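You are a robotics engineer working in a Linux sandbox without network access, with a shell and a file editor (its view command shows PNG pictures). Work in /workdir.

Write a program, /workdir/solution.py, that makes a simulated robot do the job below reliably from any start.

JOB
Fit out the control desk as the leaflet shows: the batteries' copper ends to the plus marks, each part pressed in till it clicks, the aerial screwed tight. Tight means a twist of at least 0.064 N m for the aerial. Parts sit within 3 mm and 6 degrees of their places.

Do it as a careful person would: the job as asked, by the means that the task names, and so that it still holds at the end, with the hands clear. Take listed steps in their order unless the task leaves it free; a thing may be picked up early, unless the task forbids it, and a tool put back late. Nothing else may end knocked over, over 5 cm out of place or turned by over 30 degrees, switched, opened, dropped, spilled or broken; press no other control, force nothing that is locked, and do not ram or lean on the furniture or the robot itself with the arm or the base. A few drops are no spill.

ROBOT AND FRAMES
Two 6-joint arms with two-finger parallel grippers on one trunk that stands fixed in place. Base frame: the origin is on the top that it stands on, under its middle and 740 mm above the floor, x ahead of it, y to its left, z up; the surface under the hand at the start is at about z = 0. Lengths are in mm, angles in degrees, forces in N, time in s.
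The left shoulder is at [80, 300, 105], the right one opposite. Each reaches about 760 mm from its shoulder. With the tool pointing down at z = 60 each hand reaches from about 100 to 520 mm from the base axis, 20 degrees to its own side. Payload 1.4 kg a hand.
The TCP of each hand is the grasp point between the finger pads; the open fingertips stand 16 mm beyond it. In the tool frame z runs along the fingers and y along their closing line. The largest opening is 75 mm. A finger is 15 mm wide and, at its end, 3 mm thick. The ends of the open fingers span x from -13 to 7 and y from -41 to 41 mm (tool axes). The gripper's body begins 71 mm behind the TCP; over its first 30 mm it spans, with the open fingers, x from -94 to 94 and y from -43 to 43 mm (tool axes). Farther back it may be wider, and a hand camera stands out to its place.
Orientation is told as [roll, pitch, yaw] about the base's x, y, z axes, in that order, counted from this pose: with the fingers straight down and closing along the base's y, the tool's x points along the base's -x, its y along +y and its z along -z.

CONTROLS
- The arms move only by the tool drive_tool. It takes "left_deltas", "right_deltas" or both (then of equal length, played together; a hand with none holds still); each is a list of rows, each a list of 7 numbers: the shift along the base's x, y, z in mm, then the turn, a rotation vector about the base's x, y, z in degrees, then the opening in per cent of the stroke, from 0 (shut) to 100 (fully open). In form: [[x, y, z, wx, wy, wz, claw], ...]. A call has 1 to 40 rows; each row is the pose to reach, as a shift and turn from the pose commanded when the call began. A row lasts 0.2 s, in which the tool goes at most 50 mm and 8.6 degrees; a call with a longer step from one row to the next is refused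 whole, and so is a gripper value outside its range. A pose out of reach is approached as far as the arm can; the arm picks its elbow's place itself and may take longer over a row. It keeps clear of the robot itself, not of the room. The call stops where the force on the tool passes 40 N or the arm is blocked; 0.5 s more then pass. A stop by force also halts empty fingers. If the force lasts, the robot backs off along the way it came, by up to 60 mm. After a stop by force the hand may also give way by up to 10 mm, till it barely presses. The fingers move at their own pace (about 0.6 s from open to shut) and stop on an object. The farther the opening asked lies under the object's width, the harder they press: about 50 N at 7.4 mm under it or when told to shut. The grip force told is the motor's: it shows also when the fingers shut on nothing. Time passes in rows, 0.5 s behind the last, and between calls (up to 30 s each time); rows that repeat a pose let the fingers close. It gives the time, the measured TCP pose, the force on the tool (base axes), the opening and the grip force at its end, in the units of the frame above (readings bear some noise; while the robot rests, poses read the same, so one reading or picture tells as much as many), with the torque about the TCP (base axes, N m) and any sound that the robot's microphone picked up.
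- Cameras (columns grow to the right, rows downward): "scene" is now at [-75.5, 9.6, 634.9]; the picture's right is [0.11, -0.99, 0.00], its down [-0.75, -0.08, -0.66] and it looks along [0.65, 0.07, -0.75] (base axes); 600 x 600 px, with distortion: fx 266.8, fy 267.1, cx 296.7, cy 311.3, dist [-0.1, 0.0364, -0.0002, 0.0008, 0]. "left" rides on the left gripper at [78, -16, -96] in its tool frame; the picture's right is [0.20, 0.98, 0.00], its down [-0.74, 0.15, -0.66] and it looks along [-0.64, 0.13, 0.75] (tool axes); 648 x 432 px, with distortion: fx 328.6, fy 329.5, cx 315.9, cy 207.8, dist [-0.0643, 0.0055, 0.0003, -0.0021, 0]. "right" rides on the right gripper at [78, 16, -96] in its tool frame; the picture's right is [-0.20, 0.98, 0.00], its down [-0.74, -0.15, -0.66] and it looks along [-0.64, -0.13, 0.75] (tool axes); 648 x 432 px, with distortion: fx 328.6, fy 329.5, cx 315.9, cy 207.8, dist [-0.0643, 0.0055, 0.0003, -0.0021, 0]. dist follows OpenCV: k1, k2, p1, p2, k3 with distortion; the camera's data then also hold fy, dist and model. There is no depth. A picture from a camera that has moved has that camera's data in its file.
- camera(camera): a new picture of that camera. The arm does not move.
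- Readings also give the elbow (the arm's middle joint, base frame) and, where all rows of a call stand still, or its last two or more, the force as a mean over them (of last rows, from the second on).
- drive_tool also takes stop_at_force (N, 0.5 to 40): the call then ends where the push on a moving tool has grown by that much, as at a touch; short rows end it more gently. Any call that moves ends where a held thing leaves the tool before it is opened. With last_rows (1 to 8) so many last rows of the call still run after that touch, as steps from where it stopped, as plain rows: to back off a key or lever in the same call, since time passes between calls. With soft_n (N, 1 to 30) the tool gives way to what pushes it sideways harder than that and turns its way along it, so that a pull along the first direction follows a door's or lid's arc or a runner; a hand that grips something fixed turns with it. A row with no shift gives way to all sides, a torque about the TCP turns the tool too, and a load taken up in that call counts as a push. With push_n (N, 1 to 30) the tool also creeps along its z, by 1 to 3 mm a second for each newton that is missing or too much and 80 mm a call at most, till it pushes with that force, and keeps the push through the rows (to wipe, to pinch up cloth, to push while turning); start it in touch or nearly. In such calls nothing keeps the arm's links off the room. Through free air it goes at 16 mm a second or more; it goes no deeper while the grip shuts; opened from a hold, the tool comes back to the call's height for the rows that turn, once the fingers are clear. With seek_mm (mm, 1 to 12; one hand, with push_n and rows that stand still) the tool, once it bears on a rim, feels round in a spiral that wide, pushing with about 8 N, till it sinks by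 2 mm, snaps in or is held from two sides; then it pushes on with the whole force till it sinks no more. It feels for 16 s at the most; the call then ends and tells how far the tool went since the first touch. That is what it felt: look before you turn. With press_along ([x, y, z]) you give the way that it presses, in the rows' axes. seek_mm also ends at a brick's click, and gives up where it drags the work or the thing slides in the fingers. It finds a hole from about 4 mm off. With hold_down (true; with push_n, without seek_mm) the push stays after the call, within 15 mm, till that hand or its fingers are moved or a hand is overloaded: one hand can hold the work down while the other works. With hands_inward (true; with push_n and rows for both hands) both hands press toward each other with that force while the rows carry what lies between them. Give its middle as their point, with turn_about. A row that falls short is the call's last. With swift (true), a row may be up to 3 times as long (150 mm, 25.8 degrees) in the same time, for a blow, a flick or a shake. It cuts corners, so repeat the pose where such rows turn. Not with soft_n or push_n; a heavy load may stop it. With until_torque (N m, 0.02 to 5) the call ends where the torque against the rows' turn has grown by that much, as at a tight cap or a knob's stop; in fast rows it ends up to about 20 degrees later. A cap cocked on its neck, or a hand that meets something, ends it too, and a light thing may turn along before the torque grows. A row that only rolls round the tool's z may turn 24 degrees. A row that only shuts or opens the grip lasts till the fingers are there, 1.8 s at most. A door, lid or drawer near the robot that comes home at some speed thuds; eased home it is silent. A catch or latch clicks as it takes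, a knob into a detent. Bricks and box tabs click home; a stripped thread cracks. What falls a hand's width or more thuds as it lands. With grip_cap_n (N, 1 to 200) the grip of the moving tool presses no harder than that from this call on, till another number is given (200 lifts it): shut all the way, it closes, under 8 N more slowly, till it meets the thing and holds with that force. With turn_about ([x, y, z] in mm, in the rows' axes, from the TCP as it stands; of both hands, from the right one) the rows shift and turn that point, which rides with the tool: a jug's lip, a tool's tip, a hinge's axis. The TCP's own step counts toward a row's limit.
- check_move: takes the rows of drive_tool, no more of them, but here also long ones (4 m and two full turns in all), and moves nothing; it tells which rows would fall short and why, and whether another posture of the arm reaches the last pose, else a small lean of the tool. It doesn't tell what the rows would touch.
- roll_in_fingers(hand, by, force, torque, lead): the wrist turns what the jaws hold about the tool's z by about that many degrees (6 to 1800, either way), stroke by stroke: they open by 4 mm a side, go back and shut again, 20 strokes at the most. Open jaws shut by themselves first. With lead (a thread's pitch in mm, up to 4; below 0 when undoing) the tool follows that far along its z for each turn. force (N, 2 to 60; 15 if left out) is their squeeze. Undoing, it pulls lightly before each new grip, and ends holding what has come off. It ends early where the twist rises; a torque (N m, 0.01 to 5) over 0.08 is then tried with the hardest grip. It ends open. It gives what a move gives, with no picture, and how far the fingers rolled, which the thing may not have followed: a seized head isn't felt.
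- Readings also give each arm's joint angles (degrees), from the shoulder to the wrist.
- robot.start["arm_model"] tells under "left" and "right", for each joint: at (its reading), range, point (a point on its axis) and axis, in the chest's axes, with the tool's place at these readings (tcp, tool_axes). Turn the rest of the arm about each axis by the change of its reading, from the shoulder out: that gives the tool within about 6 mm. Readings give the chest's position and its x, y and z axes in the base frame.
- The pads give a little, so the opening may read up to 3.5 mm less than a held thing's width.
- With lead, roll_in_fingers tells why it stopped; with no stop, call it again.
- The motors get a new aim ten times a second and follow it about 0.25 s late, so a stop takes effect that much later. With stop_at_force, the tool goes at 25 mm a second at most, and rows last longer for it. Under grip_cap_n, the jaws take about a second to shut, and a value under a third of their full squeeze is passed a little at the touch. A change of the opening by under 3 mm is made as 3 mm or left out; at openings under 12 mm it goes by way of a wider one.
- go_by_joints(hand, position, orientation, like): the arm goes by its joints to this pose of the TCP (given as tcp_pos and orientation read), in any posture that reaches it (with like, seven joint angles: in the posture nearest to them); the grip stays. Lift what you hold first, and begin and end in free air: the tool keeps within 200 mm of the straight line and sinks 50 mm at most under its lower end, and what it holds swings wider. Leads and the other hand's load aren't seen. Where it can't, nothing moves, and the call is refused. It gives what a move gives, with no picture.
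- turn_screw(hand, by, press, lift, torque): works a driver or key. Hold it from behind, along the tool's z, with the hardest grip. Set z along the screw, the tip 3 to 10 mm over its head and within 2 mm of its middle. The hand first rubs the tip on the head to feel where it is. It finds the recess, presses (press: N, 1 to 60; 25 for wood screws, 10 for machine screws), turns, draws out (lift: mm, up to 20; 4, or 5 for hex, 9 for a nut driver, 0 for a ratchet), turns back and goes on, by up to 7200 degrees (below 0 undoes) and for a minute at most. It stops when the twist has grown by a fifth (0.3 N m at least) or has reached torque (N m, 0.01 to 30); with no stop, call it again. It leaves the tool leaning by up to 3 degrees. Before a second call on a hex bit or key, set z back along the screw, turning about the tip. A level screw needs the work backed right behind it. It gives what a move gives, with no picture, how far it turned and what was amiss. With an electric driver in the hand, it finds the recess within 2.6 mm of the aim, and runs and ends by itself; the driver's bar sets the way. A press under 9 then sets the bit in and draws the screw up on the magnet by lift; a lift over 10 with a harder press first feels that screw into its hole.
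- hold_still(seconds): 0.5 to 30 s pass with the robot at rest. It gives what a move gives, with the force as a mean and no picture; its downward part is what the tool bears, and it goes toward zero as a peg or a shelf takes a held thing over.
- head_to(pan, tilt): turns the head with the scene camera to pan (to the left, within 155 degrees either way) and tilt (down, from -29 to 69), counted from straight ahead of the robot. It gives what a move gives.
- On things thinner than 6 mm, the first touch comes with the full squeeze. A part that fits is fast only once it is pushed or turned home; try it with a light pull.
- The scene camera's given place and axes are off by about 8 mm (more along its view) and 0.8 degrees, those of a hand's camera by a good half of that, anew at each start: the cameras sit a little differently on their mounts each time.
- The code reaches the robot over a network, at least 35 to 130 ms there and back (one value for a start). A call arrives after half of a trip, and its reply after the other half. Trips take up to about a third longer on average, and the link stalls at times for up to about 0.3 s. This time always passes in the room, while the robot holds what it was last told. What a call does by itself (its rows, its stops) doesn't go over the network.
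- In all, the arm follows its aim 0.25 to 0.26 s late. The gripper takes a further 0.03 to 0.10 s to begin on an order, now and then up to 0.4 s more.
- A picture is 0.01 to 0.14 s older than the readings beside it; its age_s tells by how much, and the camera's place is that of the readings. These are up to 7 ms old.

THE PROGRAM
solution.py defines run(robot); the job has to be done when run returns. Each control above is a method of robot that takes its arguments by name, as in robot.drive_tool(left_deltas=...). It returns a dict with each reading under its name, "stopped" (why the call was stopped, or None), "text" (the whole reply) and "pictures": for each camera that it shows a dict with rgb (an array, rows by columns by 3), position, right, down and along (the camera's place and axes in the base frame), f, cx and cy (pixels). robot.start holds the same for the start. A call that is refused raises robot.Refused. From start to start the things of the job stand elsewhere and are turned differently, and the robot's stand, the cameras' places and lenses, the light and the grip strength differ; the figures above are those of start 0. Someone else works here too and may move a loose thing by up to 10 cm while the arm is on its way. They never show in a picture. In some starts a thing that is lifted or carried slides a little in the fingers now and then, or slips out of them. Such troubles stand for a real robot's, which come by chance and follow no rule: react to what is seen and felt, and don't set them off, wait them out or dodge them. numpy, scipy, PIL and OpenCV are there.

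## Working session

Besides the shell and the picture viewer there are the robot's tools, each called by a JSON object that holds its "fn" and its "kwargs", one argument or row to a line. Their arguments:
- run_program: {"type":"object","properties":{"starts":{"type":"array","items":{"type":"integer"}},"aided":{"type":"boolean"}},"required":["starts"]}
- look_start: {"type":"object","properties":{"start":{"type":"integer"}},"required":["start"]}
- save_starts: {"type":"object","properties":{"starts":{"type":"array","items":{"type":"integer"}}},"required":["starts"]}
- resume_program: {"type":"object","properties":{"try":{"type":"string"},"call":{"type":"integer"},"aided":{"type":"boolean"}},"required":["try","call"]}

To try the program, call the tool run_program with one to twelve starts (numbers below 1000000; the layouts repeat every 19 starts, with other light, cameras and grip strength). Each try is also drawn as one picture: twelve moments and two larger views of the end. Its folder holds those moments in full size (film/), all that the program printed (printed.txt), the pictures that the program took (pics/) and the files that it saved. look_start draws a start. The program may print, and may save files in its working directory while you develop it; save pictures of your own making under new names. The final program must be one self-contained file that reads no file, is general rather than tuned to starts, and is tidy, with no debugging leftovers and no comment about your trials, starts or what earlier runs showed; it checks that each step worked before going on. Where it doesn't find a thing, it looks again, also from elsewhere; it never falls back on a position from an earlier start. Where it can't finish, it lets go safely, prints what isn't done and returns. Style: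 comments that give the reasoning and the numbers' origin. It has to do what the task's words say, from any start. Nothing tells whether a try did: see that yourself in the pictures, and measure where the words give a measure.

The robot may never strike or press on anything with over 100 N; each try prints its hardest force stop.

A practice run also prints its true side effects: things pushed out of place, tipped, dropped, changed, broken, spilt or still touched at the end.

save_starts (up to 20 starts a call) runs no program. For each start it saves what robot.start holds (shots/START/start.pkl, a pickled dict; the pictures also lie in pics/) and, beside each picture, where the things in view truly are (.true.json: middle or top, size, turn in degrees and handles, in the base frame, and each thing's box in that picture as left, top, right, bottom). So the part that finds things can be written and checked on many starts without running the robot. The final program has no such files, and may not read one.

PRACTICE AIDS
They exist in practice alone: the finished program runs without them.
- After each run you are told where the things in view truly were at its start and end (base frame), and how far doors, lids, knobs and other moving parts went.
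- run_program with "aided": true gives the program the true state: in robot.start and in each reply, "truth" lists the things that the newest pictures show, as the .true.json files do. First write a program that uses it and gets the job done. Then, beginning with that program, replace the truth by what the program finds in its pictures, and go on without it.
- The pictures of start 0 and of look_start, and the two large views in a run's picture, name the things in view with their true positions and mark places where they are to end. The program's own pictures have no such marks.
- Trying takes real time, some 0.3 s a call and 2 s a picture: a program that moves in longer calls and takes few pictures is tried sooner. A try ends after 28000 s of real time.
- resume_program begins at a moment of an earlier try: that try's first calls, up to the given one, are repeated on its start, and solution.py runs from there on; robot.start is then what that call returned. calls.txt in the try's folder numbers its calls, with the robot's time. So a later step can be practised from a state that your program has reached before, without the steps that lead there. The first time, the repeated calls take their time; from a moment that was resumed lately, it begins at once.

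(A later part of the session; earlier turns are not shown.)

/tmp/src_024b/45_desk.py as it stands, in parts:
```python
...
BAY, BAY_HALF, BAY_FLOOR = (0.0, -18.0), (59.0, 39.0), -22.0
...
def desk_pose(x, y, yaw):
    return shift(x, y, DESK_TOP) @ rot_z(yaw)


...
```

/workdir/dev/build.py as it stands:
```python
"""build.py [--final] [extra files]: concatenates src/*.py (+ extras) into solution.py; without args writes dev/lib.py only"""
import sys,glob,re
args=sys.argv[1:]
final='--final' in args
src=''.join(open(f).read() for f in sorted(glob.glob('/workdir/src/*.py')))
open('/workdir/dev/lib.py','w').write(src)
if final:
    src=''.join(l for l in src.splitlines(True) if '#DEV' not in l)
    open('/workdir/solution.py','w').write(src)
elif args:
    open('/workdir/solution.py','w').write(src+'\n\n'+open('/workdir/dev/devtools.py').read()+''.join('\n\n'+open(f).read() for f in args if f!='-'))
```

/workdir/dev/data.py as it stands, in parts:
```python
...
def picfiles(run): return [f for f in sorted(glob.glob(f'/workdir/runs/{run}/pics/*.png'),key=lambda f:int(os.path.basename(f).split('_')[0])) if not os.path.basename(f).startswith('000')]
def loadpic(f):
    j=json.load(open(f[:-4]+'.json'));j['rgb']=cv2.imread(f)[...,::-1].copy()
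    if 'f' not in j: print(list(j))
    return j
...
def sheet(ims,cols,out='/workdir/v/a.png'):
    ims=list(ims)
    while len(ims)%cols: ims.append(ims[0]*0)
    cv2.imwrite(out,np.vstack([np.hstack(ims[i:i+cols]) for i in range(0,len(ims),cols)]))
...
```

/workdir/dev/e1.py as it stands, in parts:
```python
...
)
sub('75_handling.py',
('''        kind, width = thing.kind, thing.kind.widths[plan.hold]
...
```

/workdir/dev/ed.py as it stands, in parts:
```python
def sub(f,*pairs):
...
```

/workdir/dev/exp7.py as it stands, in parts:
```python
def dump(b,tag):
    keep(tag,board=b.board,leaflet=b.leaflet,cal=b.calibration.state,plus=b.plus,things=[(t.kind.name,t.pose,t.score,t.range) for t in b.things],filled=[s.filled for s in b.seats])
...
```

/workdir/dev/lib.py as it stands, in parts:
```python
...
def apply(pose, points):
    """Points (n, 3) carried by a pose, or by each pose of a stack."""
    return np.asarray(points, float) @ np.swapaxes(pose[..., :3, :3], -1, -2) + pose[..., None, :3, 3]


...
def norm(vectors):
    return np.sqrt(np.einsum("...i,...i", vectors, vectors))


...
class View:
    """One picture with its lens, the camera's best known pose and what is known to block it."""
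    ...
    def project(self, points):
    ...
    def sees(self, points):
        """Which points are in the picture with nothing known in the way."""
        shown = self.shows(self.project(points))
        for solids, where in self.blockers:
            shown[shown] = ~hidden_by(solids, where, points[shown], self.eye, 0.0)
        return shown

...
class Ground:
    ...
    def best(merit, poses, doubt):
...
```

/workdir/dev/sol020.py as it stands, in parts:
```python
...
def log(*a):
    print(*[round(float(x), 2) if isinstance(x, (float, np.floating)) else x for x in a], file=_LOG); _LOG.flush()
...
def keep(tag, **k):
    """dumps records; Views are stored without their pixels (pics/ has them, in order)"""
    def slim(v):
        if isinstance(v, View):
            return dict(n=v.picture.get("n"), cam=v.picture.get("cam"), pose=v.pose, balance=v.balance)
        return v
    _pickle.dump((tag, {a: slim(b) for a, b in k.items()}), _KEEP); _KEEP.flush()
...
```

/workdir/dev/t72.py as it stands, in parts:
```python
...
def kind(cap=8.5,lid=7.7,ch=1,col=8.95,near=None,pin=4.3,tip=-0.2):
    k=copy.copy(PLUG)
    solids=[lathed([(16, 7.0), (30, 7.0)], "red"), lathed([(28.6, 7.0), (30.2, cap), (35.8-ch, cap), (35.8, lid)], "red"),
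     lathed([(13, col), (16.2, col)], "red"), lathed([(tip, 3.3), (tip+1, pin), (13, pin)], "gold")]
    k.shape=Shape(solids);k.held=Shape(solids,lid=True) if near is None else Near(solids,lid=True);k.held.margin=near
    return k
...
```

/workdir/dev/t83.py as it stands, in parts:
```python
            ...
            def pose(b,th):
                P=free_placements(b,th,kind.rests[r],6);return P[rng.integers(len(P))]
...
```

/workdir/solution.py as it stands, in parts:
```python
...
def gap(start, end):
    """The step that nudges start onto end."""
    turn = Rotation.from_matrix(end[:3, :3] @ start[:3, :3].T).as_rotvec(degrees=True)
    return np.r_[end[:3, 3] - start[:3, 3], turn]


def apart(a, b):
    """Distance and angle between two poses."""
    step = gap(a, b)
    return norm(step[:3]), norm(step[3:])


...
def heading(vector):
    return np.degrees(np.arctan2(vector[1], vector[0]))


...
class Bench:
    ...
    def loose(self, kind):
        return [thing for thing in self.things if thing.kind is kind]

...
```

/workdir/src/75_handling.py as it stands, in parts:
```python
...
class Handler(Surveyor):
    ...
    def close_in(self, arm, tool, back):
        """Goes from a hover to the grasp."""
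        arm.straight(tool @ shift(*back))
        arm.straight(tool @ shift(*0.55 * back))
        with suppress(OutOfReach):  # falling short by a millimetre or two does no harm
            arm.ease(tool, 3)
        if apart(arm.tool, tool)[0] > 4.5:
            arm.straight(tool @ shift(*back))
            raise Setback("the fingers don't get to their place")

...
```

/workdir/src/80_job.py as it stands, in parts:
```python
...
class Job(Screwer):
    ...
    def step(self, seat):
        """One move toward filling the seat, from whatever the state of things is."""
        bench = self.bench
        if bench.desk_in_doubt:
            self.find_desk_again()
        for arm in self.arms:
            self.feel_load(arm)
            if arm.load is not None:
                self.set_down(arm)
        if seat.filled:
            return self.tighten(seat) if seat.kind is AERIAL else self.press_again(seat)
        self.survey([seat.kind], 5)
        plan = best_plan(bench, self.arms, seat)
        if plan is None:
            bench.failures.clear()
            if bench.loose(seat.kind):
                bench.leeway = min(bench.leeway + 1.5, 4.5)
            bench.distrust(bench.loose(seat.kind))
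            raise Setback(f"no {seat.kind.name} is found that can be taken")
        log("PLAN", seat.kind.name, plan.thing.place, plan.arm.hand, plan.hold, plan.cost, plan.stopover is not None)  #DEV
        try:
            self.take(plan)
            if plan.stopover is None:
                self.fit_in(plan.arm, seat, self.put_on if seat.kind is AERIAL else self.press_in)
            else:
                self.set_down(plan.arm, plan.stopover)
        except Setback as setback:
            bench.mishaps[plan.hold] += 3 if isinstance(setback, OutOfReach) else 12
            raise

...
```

```bash
cd /workdir/dev; python3 build.py >/dev/null; sed -n 75,159p ../src/45_desk.py | grep -n "def plus_evidence" -A22; cat > t92.py <<'EOF'
"""bay pictures before the cover, for final-build runs: t92.py RUN start:x,y,yaw ..."""
from data import *
run=sys.argv[1];ims=[]
for a in sys.argv[2:]:
    s,d=a.split(':');desk=desk_pose(*map(float,d.split(',')));F=picfiles(f'{run}_start{s}');best=[]
    for f in F:
        if 'scene' in f: continue
        p=loadpic(f);v=View(p,None,np.ones(3))
        c=apply(desk,[(*BAY,-10)])[0]
        if norm(c-v.eye)>240 or not v.sees(c[None]).all(): continue
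        x,y=np.meshgrid(np.arange(-75,75,.5),np.arange(35,-70,-.5))
        def rect(D): 
            px=v.project(apply(D,np.c_[x.ravel(),y.ravel(),np.full(x.size,-12.)])).astype(np.float32).reshape(*x.shape,2)
            return cv2.remap(p['rgb'],px,None,cv2.INTER_CUBIC)
        r=rect(desk).astype(float);g=r.mean(-1);w=np.percentile(g,90)
        cop=((r[...,0]>1.35*r[...,1])&(r[...,1]>1.15*r[...,2])&(r[...,0]>60))[30:190,25:275]
        best.append((os.path.basename(f),cop.sum(),rect(desk)))
    pickle.dump(best,open(f'/tmp/bay{s}.pkl','wb'))
    print(s,[(n.split('_')[0],c) for n,c,_ in best][:60])
EOF
python3 t92.py 026 121:320,13,28 122:296,1,8 123:261,36,-110 124:330,40,-90 125:266,74,3 126:330,40,-90 127:298,-75,-86 128:214,-59,-46 129:282,32,-64 130:289,115,28 131:271,16,-12 132:325,-58,-90 2>&1 | sed 's/np.int64//g; s/[(),'"'"']//g' | cut -c1-520
```

```text
22:def plus_evidence(view, desk):
23-    """For each cradle, how much more copper-coloured its printed battery is at the +x end than at the other."""
24-    x, y = grid(np.arange(9.0, 22.0, 1.5), (-4.5, -3, 3, 4.5))  # beside the white signs
25-    eye, evidence = apply(inverse(desk), [view.eye])[0], []
26-    for cradle in CRADLES:
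27-        points = np.array([np.c_[end * x, y, np.zeros(len(x))] for end in (1, -1)]) + (*cradle, BAY_FLOOR)
28-        at_rim = points + (eye - points) * (-BAY_FLOOR / (eye[2] - BAY_FLOOR))
29-        pixels = view.project(apply(desk, points))
30-        copper = view.lookup(np.maximum(view.like("copper"), view.like("orange")), pixels)
31-        copper *= view.shows(pixels) & (abs(at_rim[..., :2] - BAY) < BAY_HALF).all(-1)
32-        evidence.append(copper[0].mean() - copper[1].mean())
33-    return np.array(evidence)
34-
35-
36-class Calibration:
37-    """A Kalman filter for where the hands truly are, fed by their views of the desk.
38-
39-    The tool's true pose differs from the read one mainly by a steady offset of each joint,
40-    plus a small shift of the arm's base. The desk's (x, y, yaw) is estimated along with them.
41-    """
42-
43-    SLOTS = {"left": slice(0, 9), "right": slice(9, 18)}
44-    DESK = slice(18, 21)
121 [004 1207 007 556 009 1355 014 1767 017 1227 020 1589 048 2609 051 2084 062 1554 070 1450 084 2511 088 1909 096 1759 101 1886 112 1717 120 1998 134 3302 137 2434 147 1896 156 2013 172 4106 175 3561 188 3170 196 3640 211 0 214 0 224 0 232 0 271 0 275 0 285 0 294 0 306 0 309 0 322 0 330 0 342 0 344 0 357 0 402 0 404 0 433 0 570 4267 573 2878 581 2130 589 8 647 1263 658 2792 665 2685 671 2897 677 2886 684 2816 690 2839 696 3035 702 2817 709 2921 716 1869]
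122 [004 1225 007 778 010 1325 014 2121 020 1846 052 1987 055 2315 065 1849 075 2530 090 2048 093 2671 101 2786 110 3139 124 1998 127 1681 138 1598 147 2196 160 2846 163 2978 171 3312 177 3029 186 3448 194 3417 211 0 214 0 223 0 232 0 295 8 298 4 305 1 315 16 328 0 331 0 339 0 349 0 387 0 396 0 398 5713 401 4702 411 3891 445 0 503 0 517 0 523 0 525 194 594 227]
123 [004 1350 007 1192 011 1353 015 351 018 393 020 1059 043 2022 046 1711 057 1338 067 1666 082 1554 085 1647 096 1979 104 2355 118 2688 122 2134 133 1436 141 1581 190 2390 193 2236 201 2515 210 3176 224 139 228 3 236 0 246 0 389 0 392 0 400 0 407 0 411 0 428 0 493 1014 496 3007 509 3778 585 5263 594 4635 640 137 666 36]
124 [004 1026 007 849 010 664 014 1076 017 177 020 1121 057 1781 060 1411 071 1194 080 1656 097 1794 100 1667 110 2025 119 2594 133 2128 136 1942 147 1705 155 2162 170 3661 181 3731 193 1224 195 2964 198 3024 209 3499 217 3973 232 760 235 1 244 0 253 0 397 0 402 0 409 0 423 0 427 0 432 0 443 0 450 0 454 0 456 0 476 0 478 0 498 0 521 0 541 0 543 229 551 46 579 1164 590 6300 669 6196 672 5159 683 4382]
125 [004 898 007 664 011 1075 015 1081 018 498 020 1064 045 1151 049 866 059 900 069 1427 083 1468 087 1485 096 1765 105 2224 120 2511 123 1697 134 1321 142 1294 159 2920 162 2771 173 2119 182 2884 197 0 201 0 208 0 217 0 230 0 233 0 242 0 251 0 254 0 263 0 265 0 268 0 280 0 288 0 302 0 316 0 390 3350 393 3414 400 3000 408 1480 548 400 550 1034 561 2163 568 2204 574 2209 581 2221 587 2251 593 2240 600 2252 606 2278 612 2213 619 1193]
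126 [004 1266 007 1034 010 703 014 925 017 1227 020 233 061 2457 064 1685 072 1578 078 1826 090 1031 099 959 114 2192 117 1789 129 1507 137 2069 157 1907 167 2382 174 1137 183 1185 185 1851 188 2193 198 1534 206 2091 219 2711 229 2682 233 2029 242 2395 244 2330 247 2409 258 2286 265 2901 279 590 282 3 293 0 303 0 329 0 383 0 386 0 395 0 403 0 468 1150 470 5536 474 4611 481 3924 557 5263 560 4377 570 3591 650 1270]
127 [004 1246 007 682 010 951 014 769 017 1170 021 587 049 1599 052 1438 062 1030 071 1573 086 2344 089 2001 098 1772 108 1990 121 1005 130 582 133 3557 136 3367 139 3257 148 2993 157 2458 196 3105 199 2332 208 1930 217 2306 232 124 236 0 244 0 253 0 472 7072 475 5789 485 4684 581 4411 589 3661]
128 [004 1079 007 978 010 652 014 1191 017 303 020 815 049 1429 053 1049 063 936 073 1413 107 1318 110 1021 121 1048 129 2069 144 1476 147 1239 156 1036 164 1521 195 1632 203 1583 206 1978 209 1778 219 1389 227 2231 240 0 243 0 255 0 263 0 307 0 311 0 318 0 326 0 384 0 395 0 468 3615 471 3136 485 2453 494 2288 597 0 601 0 608 0 613 0 621 0 626 0 633 0 639 0 649 0 654 0 669 0 675 0 681 0 688 0 694 0 700 0 706 0 713 0 719 0 726 0]
129 [004 1435 007 850 010 1347 014 1516 017 1282 020 573 047 1262 050 1063 062 962 070 1388 085 1695 088 1474 098 1609 107 2250 207 1539 211 1497 220 1333 229 1765 274 2579 278 2363 288 2454 295 3103 309 0 312 0 322 0 327 0 338 0 348 0 482 0 526 0 534 0]
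130 [004 1656 007 741 009 958 013 1356 016 1283 018 1180 045 2083 049 1739 059 1228 068 2120 082 1862 086 1501 096 1715 104 2738 119 2985 122 2552 130 2173 135 2508 145 1844 154 1781 170 3779 173 3362 180 3081 186 3469 199 3130 207 3712 240 0 243 0 254 0 263 0 313 0 318 0 326 0 328 0 331 0 338 0 349 0 361 0 364 0 373 0 381 0 394 0 397 0 409 0 418 0 458 5254 461 4874 470 4059 478 2234 613 1436 615 1348 626 2524 633 2537 639 2511 645 2465 652 2544 658 2573 664 2529 670 2546 677 2578]
131 [004 1456 007 1621 014 1497 017 1436 020 1296 044 2399 047 2023 057 1743 066 1948 081 1655 084 2172 094 2544 103 2599 120 2535 123 2297 133 1956 142 2342 186 2872 190 2961 200 3443 208 3822 235 3747 257 0 260 0 267 0 279 0 319 0 322 0 331 0 339 0 369 0 372 0 384 0 394 0 484 5050 487 4352 496 3464 603 1285 611 2284 616 1675 626 1994 632 617 634 0 645 1468 651 1507 658 1622 664 1467 670 1569 677 1573 683 1587 689 1581 695 1548 702 323]
132 [004 1624 007 1348 010 1160 014 1243 017 494 020 1044 051 2195 054 1884 064 1644 074 1895 098 3765 101 2394 113 1793 122 2344 148 2467 151 2294 162 2126 170 2203 209 3671 212 2815 222 2420 231 2960 244 0 247 0 257 0 265 0 303 0 313 0 316 0 324 0 327 0 330 0 337 0 342 0 351 0 361 0 465 0 581 6638 584 5190 592 4889 597 5308 607 4577 616 2294 660 0]
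```

```bash
cd /workdir/dev; cat > t93.py <<'EOF'
from data import *
ims=[]
for s in range(121,133):
    B=pickle.load(open(f'/tmp/bay{s}.pkl','rb'))
    k=next(i for i in range(14,len(B)-1) if B[i][1]<800 and B[i+1][1]<20)
    first=max(B[:6],key=lambda b:b[1])
    for n,c,im in (first,B[k-1]):
        im=im[...,::-1].copy();cv2.putText(im,f'{s} {n[:3]}',(3,14),0,0.5,(0,0,255),2);ims.append(im)
sheet(ims,4)
EOF
python3 t93.py
```

```text
(no output)
```

View /workdir/v/a.png

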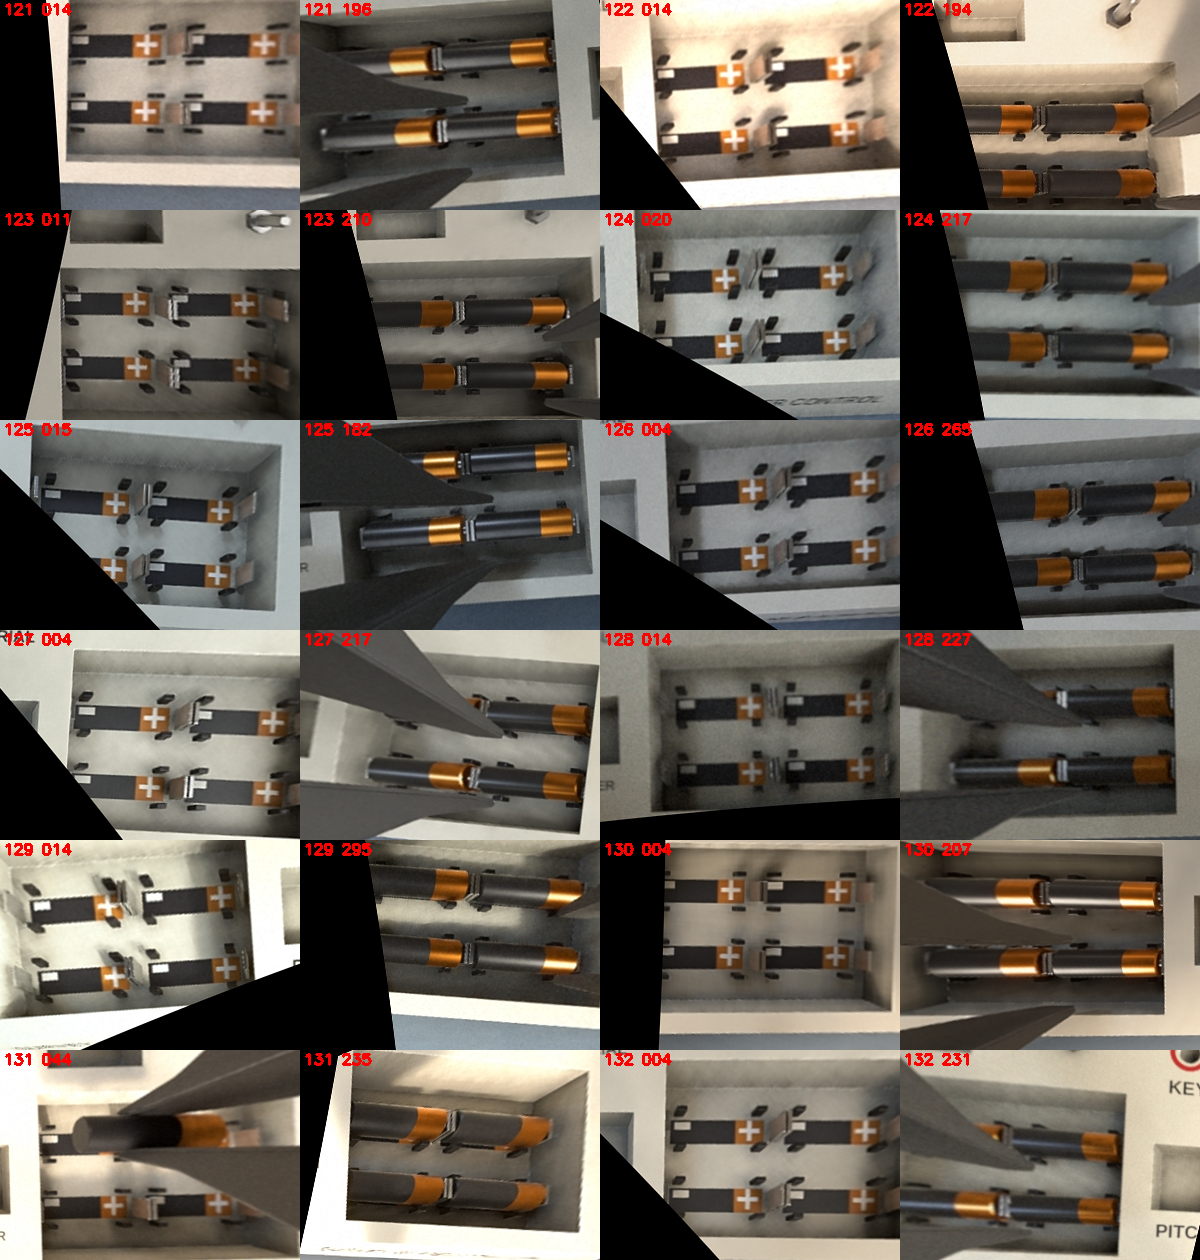

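```bash
cd /workdir/dev; cat > t94.py <<'EOF'
from data import *
run,a,b=sys.argv[1],int(sys.argv[2]),int(sys.argv[3]);ims=[]
for f in picfiles(run):
    n=int(os.path.basename(f).split('_')[0])
    if a<=n<=b and 'scene' not in f:
        im=cv2.resize(cv2.imread(f)[::-1,::-1],(324,216),interpolation=cv2.INTER_AREA);cv2.putText(im,os.path.basename(f)[:5],(3,14),0,0.5,(0,0,255),2);ims.append(im)
print(len(ims));sheet(ims[:30],5)
EOF
python3 t94.py 026_start129 107 200
```

```text
16
```

View /workdir/v/a.png

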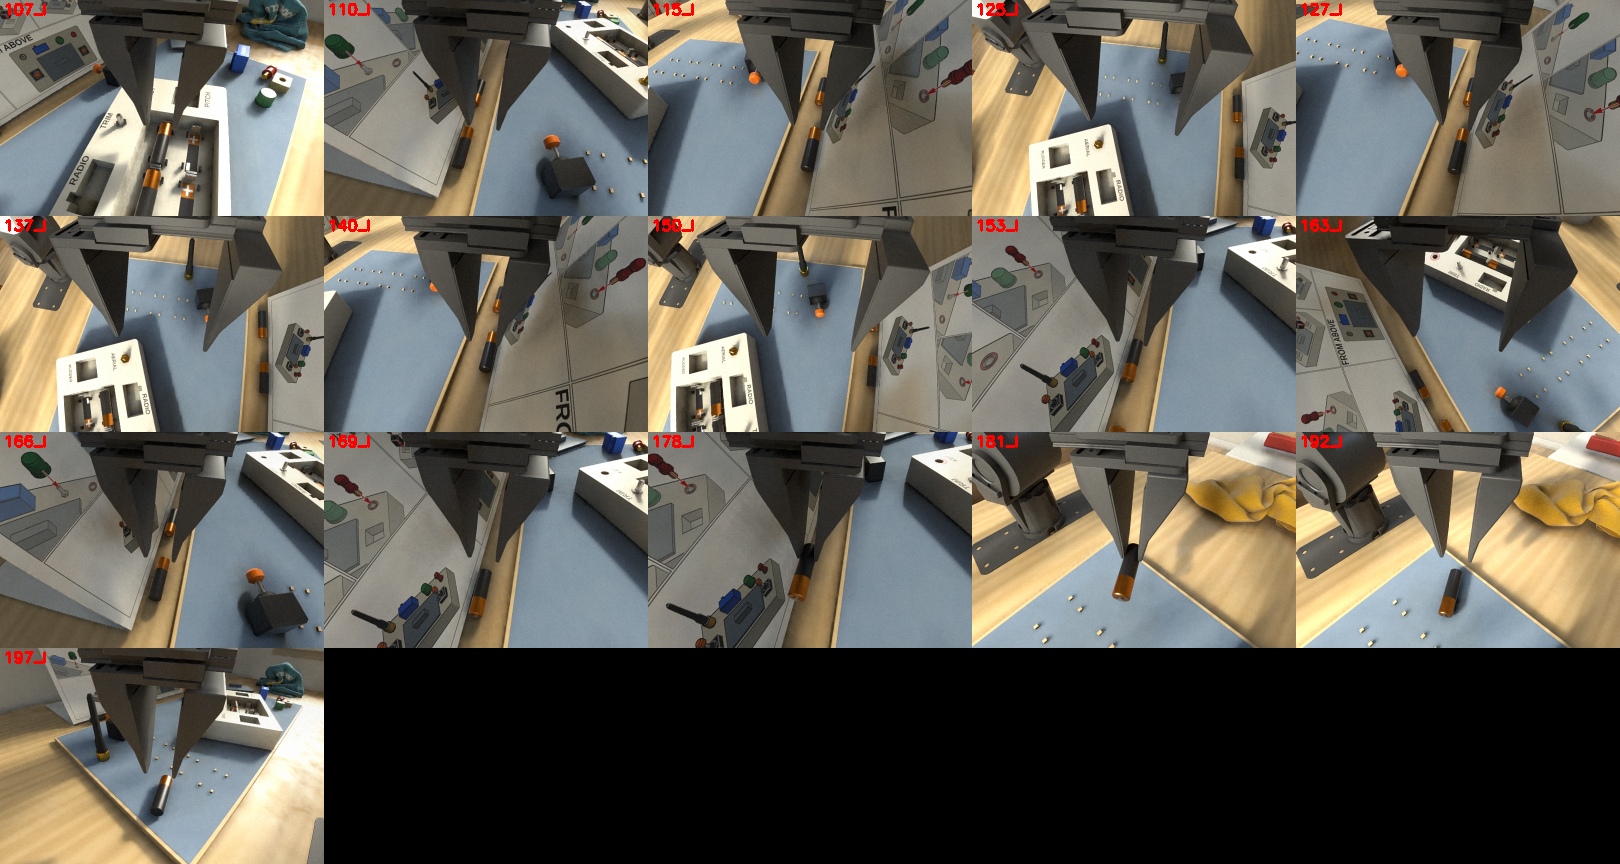

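```bash
cd /workdir/dev; python3 t94.py 026_start129 229 296; awk '$1>=228 && $1<=276' ../runs/026_start129/calls.txt | awk '{printf "%s:%s%s ", $1, $2, ($4=="camera"?"C":($4=="check_move"?"K":""))}'; cat ../src/46_room.py; cat ../src/50_space.py
```

```text
19
228:380.1 229:381.1 230:382.1 231:383.1 232:384.0 233:385.0 234:386.8 235:386.9C 236:390.5 237:390.5C 238:391.8 239:392.8 240:392.9C 241:394.6 242:395.3 243:396.1 244:396.9 245:397.7 246:398.4 247:399.2 248:400.0 249:401.4 250:401.4C 251:403.9 252:405.3 253:406.6 254:407.4 255:408.4 256:410.2 257:410.2C 258:414.2 259:417.2 260:417.3C 261:418.5 262:419.5 263:420.5 264:421.5 265:422.4 266:423.4 267:425.2 268:425.3C 269:428.9 270:428.9C 271:431.2 272:432.3 273:432.4C 274:433.3 275:434.1 276:434.9 

# ---------------------------------------------------------------------------
# What stands round the desk: the board with its holders, and the leaflet.
# Both frames have x away from the robot.
# ---------------------------------------------------------------------------

BOARD_HALF = (150.0, 310.0)
LEVEL = [8, 8, 2, 0.3, 0.3, 2]  # how far a fit may move a big thing that stands level
PLUG_STAND = (-108.0, -250.0)
BOARD_SLAB = box(np.eye(4), (-150, 150), (-310, 310), (-BOARD_TOP, 0))
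STAND_BLOCK = box(shift(*PLUG_STAND), (-14, 14), (-16, 16), (0, 14))
STAND_BODY = [block((-122, -94), (-266, -234), (0, 13.5), "any")]
PEGS = [drum(shift(30, 278), 3, (0, 11))]  # the aerial's, and those that keep the batteries from rolling
PEGS += [box(shift(row + side, y), (-2, 2), (-2, 2), (0, 2.5)) for row in (-111, -65, -19, 27) for side in (-8.3, 8.3) for y in (186, 224)]
ZONE = np.array([(-410.0, -480.0), (300.0, 480.0)])  # where parts may have rolled or been moved to, from the table's edge on
SPOTS = np.stack(grid(np.arange(-400, 260, 30), np.arange(-465, 466, 30), [5.0]), 1)  # a raster for searching it
BESIDE_BOARD = [box(np.eye(4), (-180, 400), y, (0, 100)) for y in ((-700, -430), (430, 700))]  # other people's things
UNSEEN = box(np.eye(4), (100, 600), (-600, 600), (0, 102))  # the standing aerial is the tallest part
LEAFLET_LEAN = rot_y(30)
LEAFLET_SHEET = box(LEAFLET_LEAN, (0, 60), (-210, 210), (0, 305))
LEAFLET_BODY = [Solid(apply(LEAFLET_LEAN, list(itertools.product((1, 20), (-210, 210), (0, 305)))), "pale", 50)]

MAT_OUTLINE = Outline(Edges.rectangle((0, 0, 0), np.array(BOARD_HALF) - 3, "mat", 8.0, 6.0))
_corners = apply(LEAFLET_LEAN, [(0, -210, 150), (0, -210, 1), (0, 210, 1), (0, 210, 150)])
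LEAFLET_OUTLINE = Outline(*[Edges.line(a, b, outward, "pale", 6.0, 4.0) for a, b, outward in zip(
    _corners, _corners[1:], ((0, -1, 0), (0, 0, -1), (0, 1, 0)))])


def board_from_above(view):
    def template(points, turn):
        beyond = (abs(apply(turn, points)[:, :2]) - BOARD_HALF).max(1)
        return np.where(beyond < 0, 1.0, -2.0 * (beyond < 30))

    pose, score = match_plan(view, view.like("mat"), shift(z=BOARD_TOP), ((-80, 680), (-560, 560)), template, np.arange(-24, 25, 3.0))
    return fit(MAT_OUTLINE, pose, [view], LEVEL, (6, 4, 3, 2)), score


def leaflet_from_above(view, board):
    """The leaflet stands behind the board: pale inside its foot and lower sides, not pale outside."""
    edges = LEAFLET_OUTLINE.outline[LEAFLET_OUTLINE.outline.points[:, 2] < 70][::2]
    x, y, yaw = grid(np.arange(0, 140, 5.0), np.arange(-280, 281, 8.0), np.arange(-16, 17, 4.0))
    poses = board @ shift(BOARD_HALF[0] + x, y, -BOARD_TOP) @ rot_z(yaw)
    pale = cv2.GaussianBlur(view.like("pale"), (0, 0), 1.0)
    inside, outside = (view.lookup(pale, view.project(apply(poses, edges.points + k * edges.outward))) for k in (-6, 8))
    return fit(LEAFLET_OUTLINE, poses[np.argmax((inside - outside).sum(1))], [view], LEVEL, (4, 3, 2))


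# ---------------------------------------------------------------------------
# Keeping clear: the arm is a set of spheres (x, y, z, radius), all else is boxes and drums
# ---------------------------------------------------------------------------

FAR = 40.0  # clearances are only told apart up to here

# One finger, with y counted from its pad: points on its skin near the tip, spheres farther up.
# It is a broad blade, flat toward the camera and flaring to a heel on the other side.
FINGER_SPHERES = np.array(
    [(x, y, z, 0.0) for z, back, thick in ((16, -4.2, 2.7), (7, -12, 4.3), (-2, -19.5, 5.9), (-12, -28, 7.6))
     for x in (FRONT, (FRONT + back) / 2, back) for y in (0, thick)]
    + [(x, r, z, r + 2) for z, back, r in ((-24, -41, 6.5), (-38, -60, 9.0), (-54, -80, 13.0))
       for x in np.linspace(FRONT - r, back + r, 3)]
    + [(-88, y, -57, 8.0) for y in (6, 21)])
BODY_SPHERES = np.array(
    [(x, y, -75, 17.0) for x in (-79, -44, -9) for y in (-30, 0, 30)]
    + [(-44, 0, z, 33.0) for z in (-110, -145, -180)] + [(-82, 0, -98, 17.0), (20, 0, -128, 20.0)])


def carried(pose, spheres):
    centres = apply(pose, spheres[:, :3])
    return np.concatenate([centres, np.broadcast_to(spheres[:, 3:], centres.shape[:-1] + (1,))], -1)


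def hand_spheres(hand, width):
    fingers = [(FINGER_SPHERES + [0, width / 2, 0, 0]) * [1, side, 1, 1] for side in (-1, 1)]
    return np.concatenate([*fingers, BODY_SPHERES, [(88, -18 * SIDE[hand], -108, 20.0), (54, -11 * SIDE[hand], -119, 16.0)]])


def link_spheres(hand, q):
    """Spheres along the forearm and the wrist."""
    _, elbow, pitch, _, _ = link_frames(hand, q)
    forearm = np.array([(x, 0, FOREARM[1], 38.0) for x in np.linspace(60, FOREARM[0], 5)])
    return np.concatenate([carried(elbow, forearm), carried(pitch, np.array([(40, 0, 20, 36.0), (65, 0, 68, 46.0)]))], -2)


def clearance(spheres, boxes, far=FAR):
    """The least distance from a set of spheres, or from each set of a stack, to any of the boxes; far at the most."""
    flat = spheres.reshape(-1, 4)
    room, low, bottom = np.full(len(flat), float(far)), np.arange(len(flat)), flat[:, 2] - flat[:, 3]
    extents = [abs(pose[:3, :3]) @ half[[0, -2, -1]] + far for pose, half in boxes]
    for (pose, half), extent in sorted(zip(boxes, extents), key=lambda each: -each[0][0][2, 3] - each[1][2]):
        middle = pose[:3, 3]
        low = low[bottom[low] < middle[2] + extent[2]]  # the boxes come tallest first
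        near = low[abs(flat[low, 1] - middle[1]) - flat[low, 3] < extent[1]]
        near = near[abs(flat[near, 0] - middle[0]) - flat[near, 3] < extent[0]]
        local = (flat[near, :3] - middle) @ pose[:3, :3]
        beyond = (abs(local) if len(half) == 3 else np.c_[norm(local[:, :2]), abs(local[:, 2])]) - half
        distance = norm(np.maximum(beyond, 0)) + np.minimum(beyond.max(1), 0) - flat[near, 3]
        room[near] = np.minimum(room[near], distance)
    return room.reshape(spheres.shape[:-1]).min(-1)


def arm_boxes(hand, q):
    """Boxes round an arm that stands still."""
    shoulder, elbow, pitch, _, tool = link_frames(hand, q)
    return [box(shoulder, (-45, 45), (-50, 50), (0, UPPER_ARM + 45)), box(elbow, (0, 280), (-45, 45), (-20, 100)),
            box(pitch, (0, 115), (-45, 45), (-45, 100)), box(tool, (-95, 110), (-65, 65), (-170, TIP))]


def rod_clearance(spheres, start, end, radius):
    way, offsets = np.subtract(end, start), spheres[..., :3] - start
    return (norm(offsets - np.clip(offsets @ way / (way @ way), 0, 1)[..., None] * way) - spheres[..., 3]).min(-1) - radius


def own_clearance(hand, q, spheres):
    """How far the hand, as these spheres, is from where the robot would refuse to bring it nearer to itself.

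    The rods (foot, pole, shoulder and upper arm) are fitted to the answers of check_move, mostly to within 6 mm.
    """
    shoulder, *_, tool = link_frames(hand, q)
    in_room, by_arm = carried(tool, spheres), carried(inverse(shoulder) @ tool, spheres)
    return np.min([rod_clearance(in_room, *BASE[hand] + [(0, -71, 38.5), (0, 71, 38.5)], 43),
                   rod_clearance(in_room, (0, 0, 31), (0, 0, 33), 54), rod_clearance(in_room, (34, 0, 0), (-235, 0, 635), 25),
                   rod_clearance(by_arm, (0, 0, -10), (0, 0, 30), 42), rod_clearance(by_arm, (0, 0, 0), (0, 0, UPPER_ARM), 29)], 0)


TABLE = box(np.eye(4), (-300, 900), (-900, 900), (-100, 0))
CAMERA_POLE = [drum(np.eye(4), 48, (0, 130)), drum(shift(34) @ rot_y(-23), 30, (60, 700))]  # its foot; it leans backward
BASE_PLATES = [box(shift(*foot), (-37, 37), (-100, 100), (0, 10)) for foot in BASE.values()]
ARM_FEET = [([lathed([(0, 40), (130, 40)], "dark", sides=8)], shift(*foot)) for foot in BASE.values()]
```

View /workdir/v/a.png

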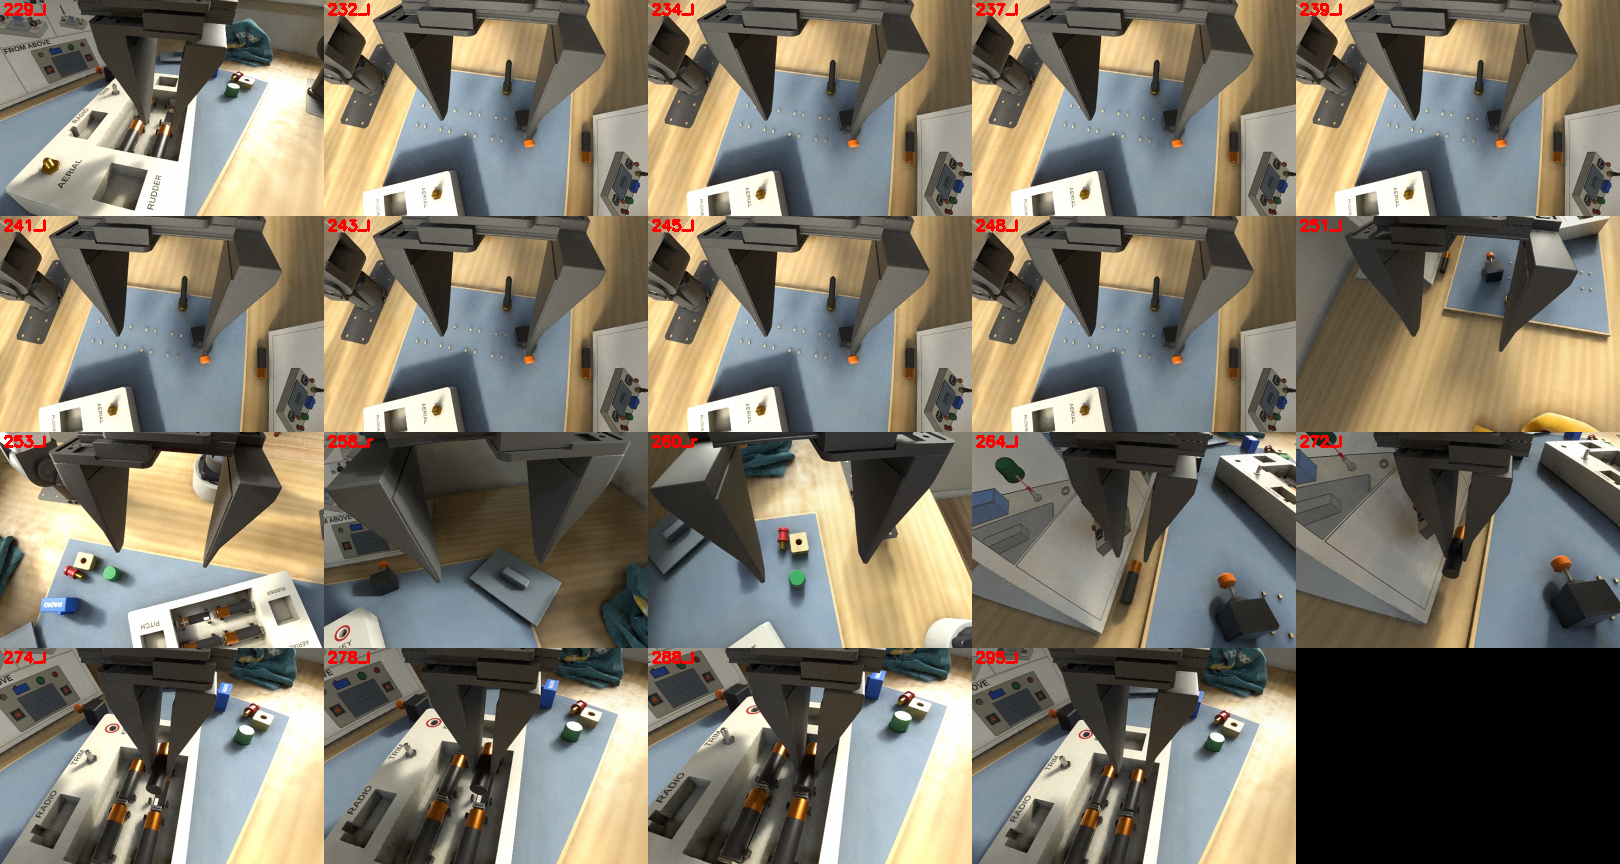

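```bash
cd /workdir/dev; python3 - <<'EOF'
from ed import sub
sub('80_job.py',("""        if plan is None:
""","""        if plan is None:
            keep("noplan", seat=bench.seats.index(seat), things=[(t.kind.name, t.pose, t.score, t.range) for t in bench.things], board=bench.board, leaflet=bench.leaflet, cal=bench.calibration.__dict__, leeway=bench.leeway, failures=bench.failures, mishaps=bench.mishaps)  #DEV
            log("NOPLAN", [(t.place, t.pose[2, :3], round(t.score, 2)) for t in bench.loose(seat.kind)], bench.board[:3, 3], bench.leaflet[:3, 3], heading(bench.leaflet[:2, 0]))  #DEV
"""))
sub('75_handling.py',("""        if apart(arm.tool, tool)[0] > 4.5:
""","""        if apart(arm.tool, tool)[0] > 4.5:
            log("   short", gap(arm.tool, tool), self.bench.board[:3, 3], self.bench.leaflet[:3, 3], heading(self.bench.leaflet[:2, 0]))  #DEV
"""))
EOF
python3 build.py -; python3 chk.py ../solution.py | cut -c1-200
```

```text
undefined []
unused ['run']
unused attrs ['truth', 'h']
edges ['eye']
long lines [2217, 2232, 2669, 2691, 2692, 2765, 2771, 2772, 2773, 2775, 2776]
```

{"fn": "run_program", "kwargs": {
  "starts": [129,123,131,127],
  "aided": true
}}

```text
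start 129: the program ran to its end; ended at 907 s after 672 calls; force stops 0; side effects: none; picture: runs/031_start129/film.png
truly, at the start (base frame, mm): control desk middle [282.0, 32.0, 35.0], turned -64.0 degrees; battery middle [196.0, 320.0, 16.0], turned -60.0 degrees; battery middle [255.0, 245.0, 16.0], turned 90.0 degrees; battery middle [501.0, 149.0, 7.0], turned 92.0 degrees; battery middle [469.0, 241.0, 16.0], turned -91.0 degrees; battery cover middle [405.0, -263.0, 20.0], turned 40.0 degrees; radio module middle [292.0, -221.0, 26.0], turned -75.0 degrees; trim knob middle [223.0, -154.0, 19.0], turned 144.0 degrees; arming plug middle [239.0, -222.0, 18.0], turned 136.0 degrees; joystick module middle [393.0, 250.0, 25.0], turned -74.0 degrees; joystick module middle [455.0, -50.0, 25.0], turned 17.0 degrees; aerial middle [350.0, 318.0, 55.0], turned -90.0 degrees; teal t-shirt middle [293.0, -461.0, 32.0], its own corners (two of the hem, then the upper outer ends) [[214.0, -465.0, 1.0], [286.0, -457.0, 1.0], [342.0, -559.0, 1.0], [238.0, -384.0, 1.0]], the middle of its top edge [377.0, -483.0, 5.0], 21% lying open; control desk leaflet middle [605.0, 91.0, 133.0], turned -88.0 degrees; radio board middle [320.0, 40.0, 12.0], turned -90.0 degrees; duster middle [281.0, 564.0, 18.0], its own corners [[375.0, 616.0, 5.0], [372.0, 529.0, 10.0], [190.0, 557.0, 1.0], [243.0, 650.0, 1.0]], 25% lying open
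truly, at the end (base frame, mm): control desk middle [282.0, 32.0, 35.0], turned -64.0 degrees; battery cover middle [265.0, 24.0, 52.0], turned 116.0 degrees; radio module middle [309.0, 81.0, 50.0], turned -64.0 degrees; trim knob middle [336.0, 20.0, 59.0], turned 121.0 degrees; arming plug middle [359.0, -28.0, 52.0], turned -131.0 degrees; joystick module middle [227.0, 104.0, 62.0], turned 26.0 degrees; joystick module middle [304.0, -56.0, 61.0], turned 115.0 degrees; aerial middle [282.0, 132.0, 96.0], turned 137.0 degrees; teal t-shirt middle [293.0, -461.0, 32.0], its own corners (two of the hem, then the upper outer ends) [[214.0, -465.0, 1.0], [286.0, -457.0, 1.0], [342.0, -559.0, 1.0], [238.0, -384.0, 1.0]], the middle of its top edge [377.0, -483.0, 5.0], 21% lying open; duster middle [281.0, 564.0, 18.0], its own corners [[375.0, 616.0, 5.0], [372.0, 529.0, 10.0], [190.0, 557.0, 1.0], [243.0, 650.0, 1.0]], 25% lying open
battery: the battery isn't as it was last seen
battery cover: the fingers missed the battery cover
joystick module: the robot won't bring its arm that way
The desk is fitted out.
t 906.7 cpu 132 pics 123

start 123: the program ran to its end; ended at 954 s after 661 calls; force stops 0; side effects: none; picture: runs/031_start123/film.png
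truly, at the start (base frame, mm): control desk middle [261.0, 36.0, 35.0], turned -110.0 degrees; battery middle [161.0, 321.0, 14.0], turned -179.0 degrees; battery middle [255.0, 245.0, 16.0], turned 90.0 degrees; battery middle [433.0, -7.0, 16.0], turned 88.0 degrees; battery middle [312.0, 240.0, 16.0], turned -12.0 degrees; battery cover middle [421.0, -210.0, 20.0], turned -88.0 degrees; radio module middle [290.0, -237.0, 22.0], turned -120.0 degrees; trim knob middle [212.0, -130.0, 19.0], turned -90.0 degrees; arming plug middle [207.0, -166.0, 18.0], turned 84.0 degrees; joystick module middle [401.0, 205.0, 25.0], turned -148.0 degrees; joystick module middle [269.0, -134.0, 25.0], turned 122.0 degrees; aerial middle [350.0, 318.0, 55.0], turned -90.0 degrees; teal t-shirt middle [293.0, -461.0, 32.0], its own corners (two of the hem, then the upper outer ends) [[214.0, -465.0, 1.0], [286.0, -457.0, 1.0], [342.0, -559.0, 1.0], [238.0, -384.0, 1.0]], the middle of its top edge [377.0, -483.0, 5.0], 21% lying open; radio board middle [320.0, 40.0, 12.0], turned -90.0 degrees; control desk leaflet middle [600.0, 77.0, 133.0], turned -92.0 degrees; duster middle [281.0, 564.0, 18.0], its own corners [[375.0, 616.0, 5.0], [372.0, 529.0, 10.0], [190.0, 557.0, 1.0], [243.0, 650.0, 1.0]], 25% lying open
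truly, at the end (base frame, mm): control desk middle [261.0, 36.0, 35.0], turned -110.0 degrees; battery cover middle [244.0, 42.0, 52.0], turned -111.0 degrees; radio module middle [315.0, 50.0, 50.0], turned -110.0 degrees; trim knob middle [290.0, -11.0, 59.0], turned 179.0 degrees; arming plug middle [272.0, -62.0, 52.0], turned -132.0 degrees; joystick module middle [275.0, 126.0, 62.0], turned -21.0 degrees; joystick module middle [213.0, -42.0, 62.0], turned -20.0 degrees; aerial middle [334.0, 105.0, 96.0], turned 126.0 degrees; teal t-shirt middle [293.0, -461.0, 32.0], its own corners (two of the hem, then the upper outer ends) [[214.0, -465.0, 1.0], [286.0, -457.0, 1.0], [342.0, -559.0, 1.0], [238.0, -384.0, 1.0]], the middle of its top edge [377.0, -483.0, 5.0], 21% lying open; duster middle [281.0, 564.0, 18.0], its own corners [[375.0, 616.0, 5.0], [372.0, 529.0, 10.0], [190.0, 557.0, 1.0], [243.0, 650.0, 1.0]], 25% lying open
battery: the robot won't bring its arm that way
battery: no battery is found that can be taken
battery: no battery is found that can be taken
The desk is fitted out.
t 953.5 cpu 136 pics 120

start 131: the program ran to its end; ended at 1061 s after 685 calls; force stops 0; side effects: none; picture: runs/031_start131/film.png
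truly, at the start (base frame, mm): control desk middle [271.0, 16.0, 35.0], turned -12.0 degrees; battery middle [206.0, 319.0, 16.0], turned -26.0 degrees; battery middle [248.0, 245.0, 16.0], turned 91.0 degrees; battery middle [294.0, 246.0, 16.0], turned -89.0 degrees; battery middle [287.0, 187.0, 16.0], turned 167.0 degrees; battery cover middle [404.0, -272.0, 19.0], turned -2.0 degrees; radio module middle [276.0, -223.0, 22.0], turned 127.0 degrees; trim knob middle [212.0, -131.0, 19.0], turned -89.0 degrees; arming plug middle [214.0, -211.0, 28.0], turned -89.0 degrees; joystick module middle [384.0, 169.0, 25.0], turned 76.0 degrees; joystick module middle [273.0, -117.0, 25.0], turned 137.0 degrees; aerial middle [341.0, 319.0, 55.0], turned -89.0 degrees; teal t-shirt middle [293.0, -461.0, 32.0], its own corners (two of the hem, then the upper outer ends) [[214.0, -465.0, 1.0], [286.0, -457.0, 1.0], [342.0, -559.0, 1.0], [238.0, -384.0, 1.0]], the middle of its top edge [377.0, -483.0, 5.0], 21% lying open; radio board middle [317.0, 41.0, 12.0], turned -89.0 degrees; duster middle [281.0, 564.0, 18.0], its own corners [[375.0, 616.0, 5.0], [372.0, 529.0, 10.0], [190.0, 557.0, 1.0], [243.0, 650.0, 1.0]], 25% lying open; control desk leaflet middle [601.0, 7.0, 133.0], turned -94.0 degrees
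truly, at the end (base frame, mm): control desk middle [271.0, 16.0, 35.0], turned -12.0 degrees; battery cover middle [267.0, -1.0, 52.0], turned -12.0 degrees; radio module middle [249.0, 68.0, 51.0], turned -12.0 degrees; trim knob middle [313.0, 52.0, 59.0], turned -64.0 degrees; arming plug middle [366.0, 42.0, 52.0], turned -47.0 degrees; joystick module middle [180.0, 16.0, 61.0], turned 169.0 degrees; joystick module middle [354.0, -19.0, 62.0], turned -102.0 degrees; aerial middle [192.0, 78.0, 96.0], turned -162.0 degrees; teal t-shirt middle [293.0, -461.0, 32.0], its own corners (two of the hem, then the upper outer ends) [[214.0, -465.0, 1.0], [286.0, -457.0, 1.0], [342.0, -559.0, 1.0], [238.0, -384.0, 1.0]], the middle of its top edge [377.0, -483.0, 5.0], 21% lying open; duster middle [281.0, 564.0, 18.0], its own corners [[375.0, 616.0, 5.0], [372.0, 529.0, 10.0], [190.0, 557.0, 1.0], [243.0, 650.0, 1.0]], 25% lying open
battery cover: the battery cover isn't as it was last seen
battery cover: the fingers missed the battery cover
battery cover: the battery cover isn't as it was last seen
radio module: the radio module isn't as it was last seen
The desk is fitted out.
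t 1061.3 cpu 202 pics 137

start 127: the program ran to its end; ended at 956 s after 686 calls; force stops 0; side effects: none; picture: runs/031_start127/film.png
truly, at the start (base frame, mm): control desk middle [294.0, -78.0, 35.0], turned -89.0 degrees; battery middle [67.0, 163.0, 7.0], turned -165.0 degrees; battery middle [256.0, 169.0, 16.0], turned 90.0 degrees; battery middle [406.0, 156.0, 16.0], turned -106.0 degrees; battery middle [354.0, 109.0, 16.0], turned -14.0 degrees; battery cover middle [395.0, -282.0, 20.0], turned -87.0 degrees; radio module middle [296.0, -292.0, 22.0], turned 59.0 degrees; trim knob middle [221.0, -271.0, 19.0], turned 25.0 degrees; arming plug middle [212.0, -310.0, 28.0], turned -90.0 degrees; joystick module middle [449.0, -34.0, 25.0], turned 158.0 degrees; joystick module middle [414.0, -184.0, 25.0], turned -11.0 degrees; aerial middle [350.0, 218.0, 55.0], turned -90.0 degrees; duster middle [281.0, 464.0, 18.0], its own corners [[375.0, 516.0, 5.0], [372.0, 429.0, 10.0], [190.0, 457.0, 1.0], [243.0, 550.0, 1.0]], 25% lying open; radio board middle [320.0, -60.0, 12.0], turned -90.0 degrees; teal t-shirt middle [293.0, -561.0, 32.0], its own corners (two of the hem, then the upper outer ends) [[214.0, -565.0, 1.0], [286.0, -557.0, 1.0], [342.0, -659.0, 1.0], [238.0, -484.0, 1.0]], the middle of its top edge [377.0, -583.0, 5.0], 21% lying open; control desk leaflet middle [604.0, -53.0, 133.0], turned -89.0 degrees
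truly, at the end (base frame, mm): control desk middle [294.0, -78.0, 35.0], turned -89.0 degrees; battery cover middle [276.0, -78.0, 52.0], turned 91.0 degrees; radio module middle [340.0, -45.0, 50.0], turned -88.0 degrees; trim knob middle [339.0, -111.0, 59.0], turned -47.0 degrees; arming plug middle [340.0, -165.0, 52.0], turned -34.0 degrees; joystick module middle [275.0, 11.0, 61.0], turned -180.0 degrees; joystick module middle [278.0, -167.0, 61.0], turned -89.0 degrees; aerial middle [337.0, 13.0, 96.0], turned -176.0 degrees; duster middle [281.0, 464.0, 18.0], its own corners [[375.0, 516.0, 5.0], [372.0, 429.0, 10.0], [190.0, 457.0, 1.0], [243.0, 550.0, 1.0]], 25% lying open; teal t-shirt middle [293.0, -561.0, 32.0], its own corners (two of the hem, then the upper outer ends) [[214.0, -565.0, 1.0], [286.0, -557.0, 1.0], [342.0, -659.0, 1.0], [238.0, -484.0, 1.0]], the middle of its top edge [377.0, -583.0, 5.0], 21% lying open
battery: the battery isn't as it was last seen
battery: the robot won't bring its arm that way
battery: the battery isn't as it was last seen
The desk is fitted out.
t 955.5 cpu 120 pics 129
```

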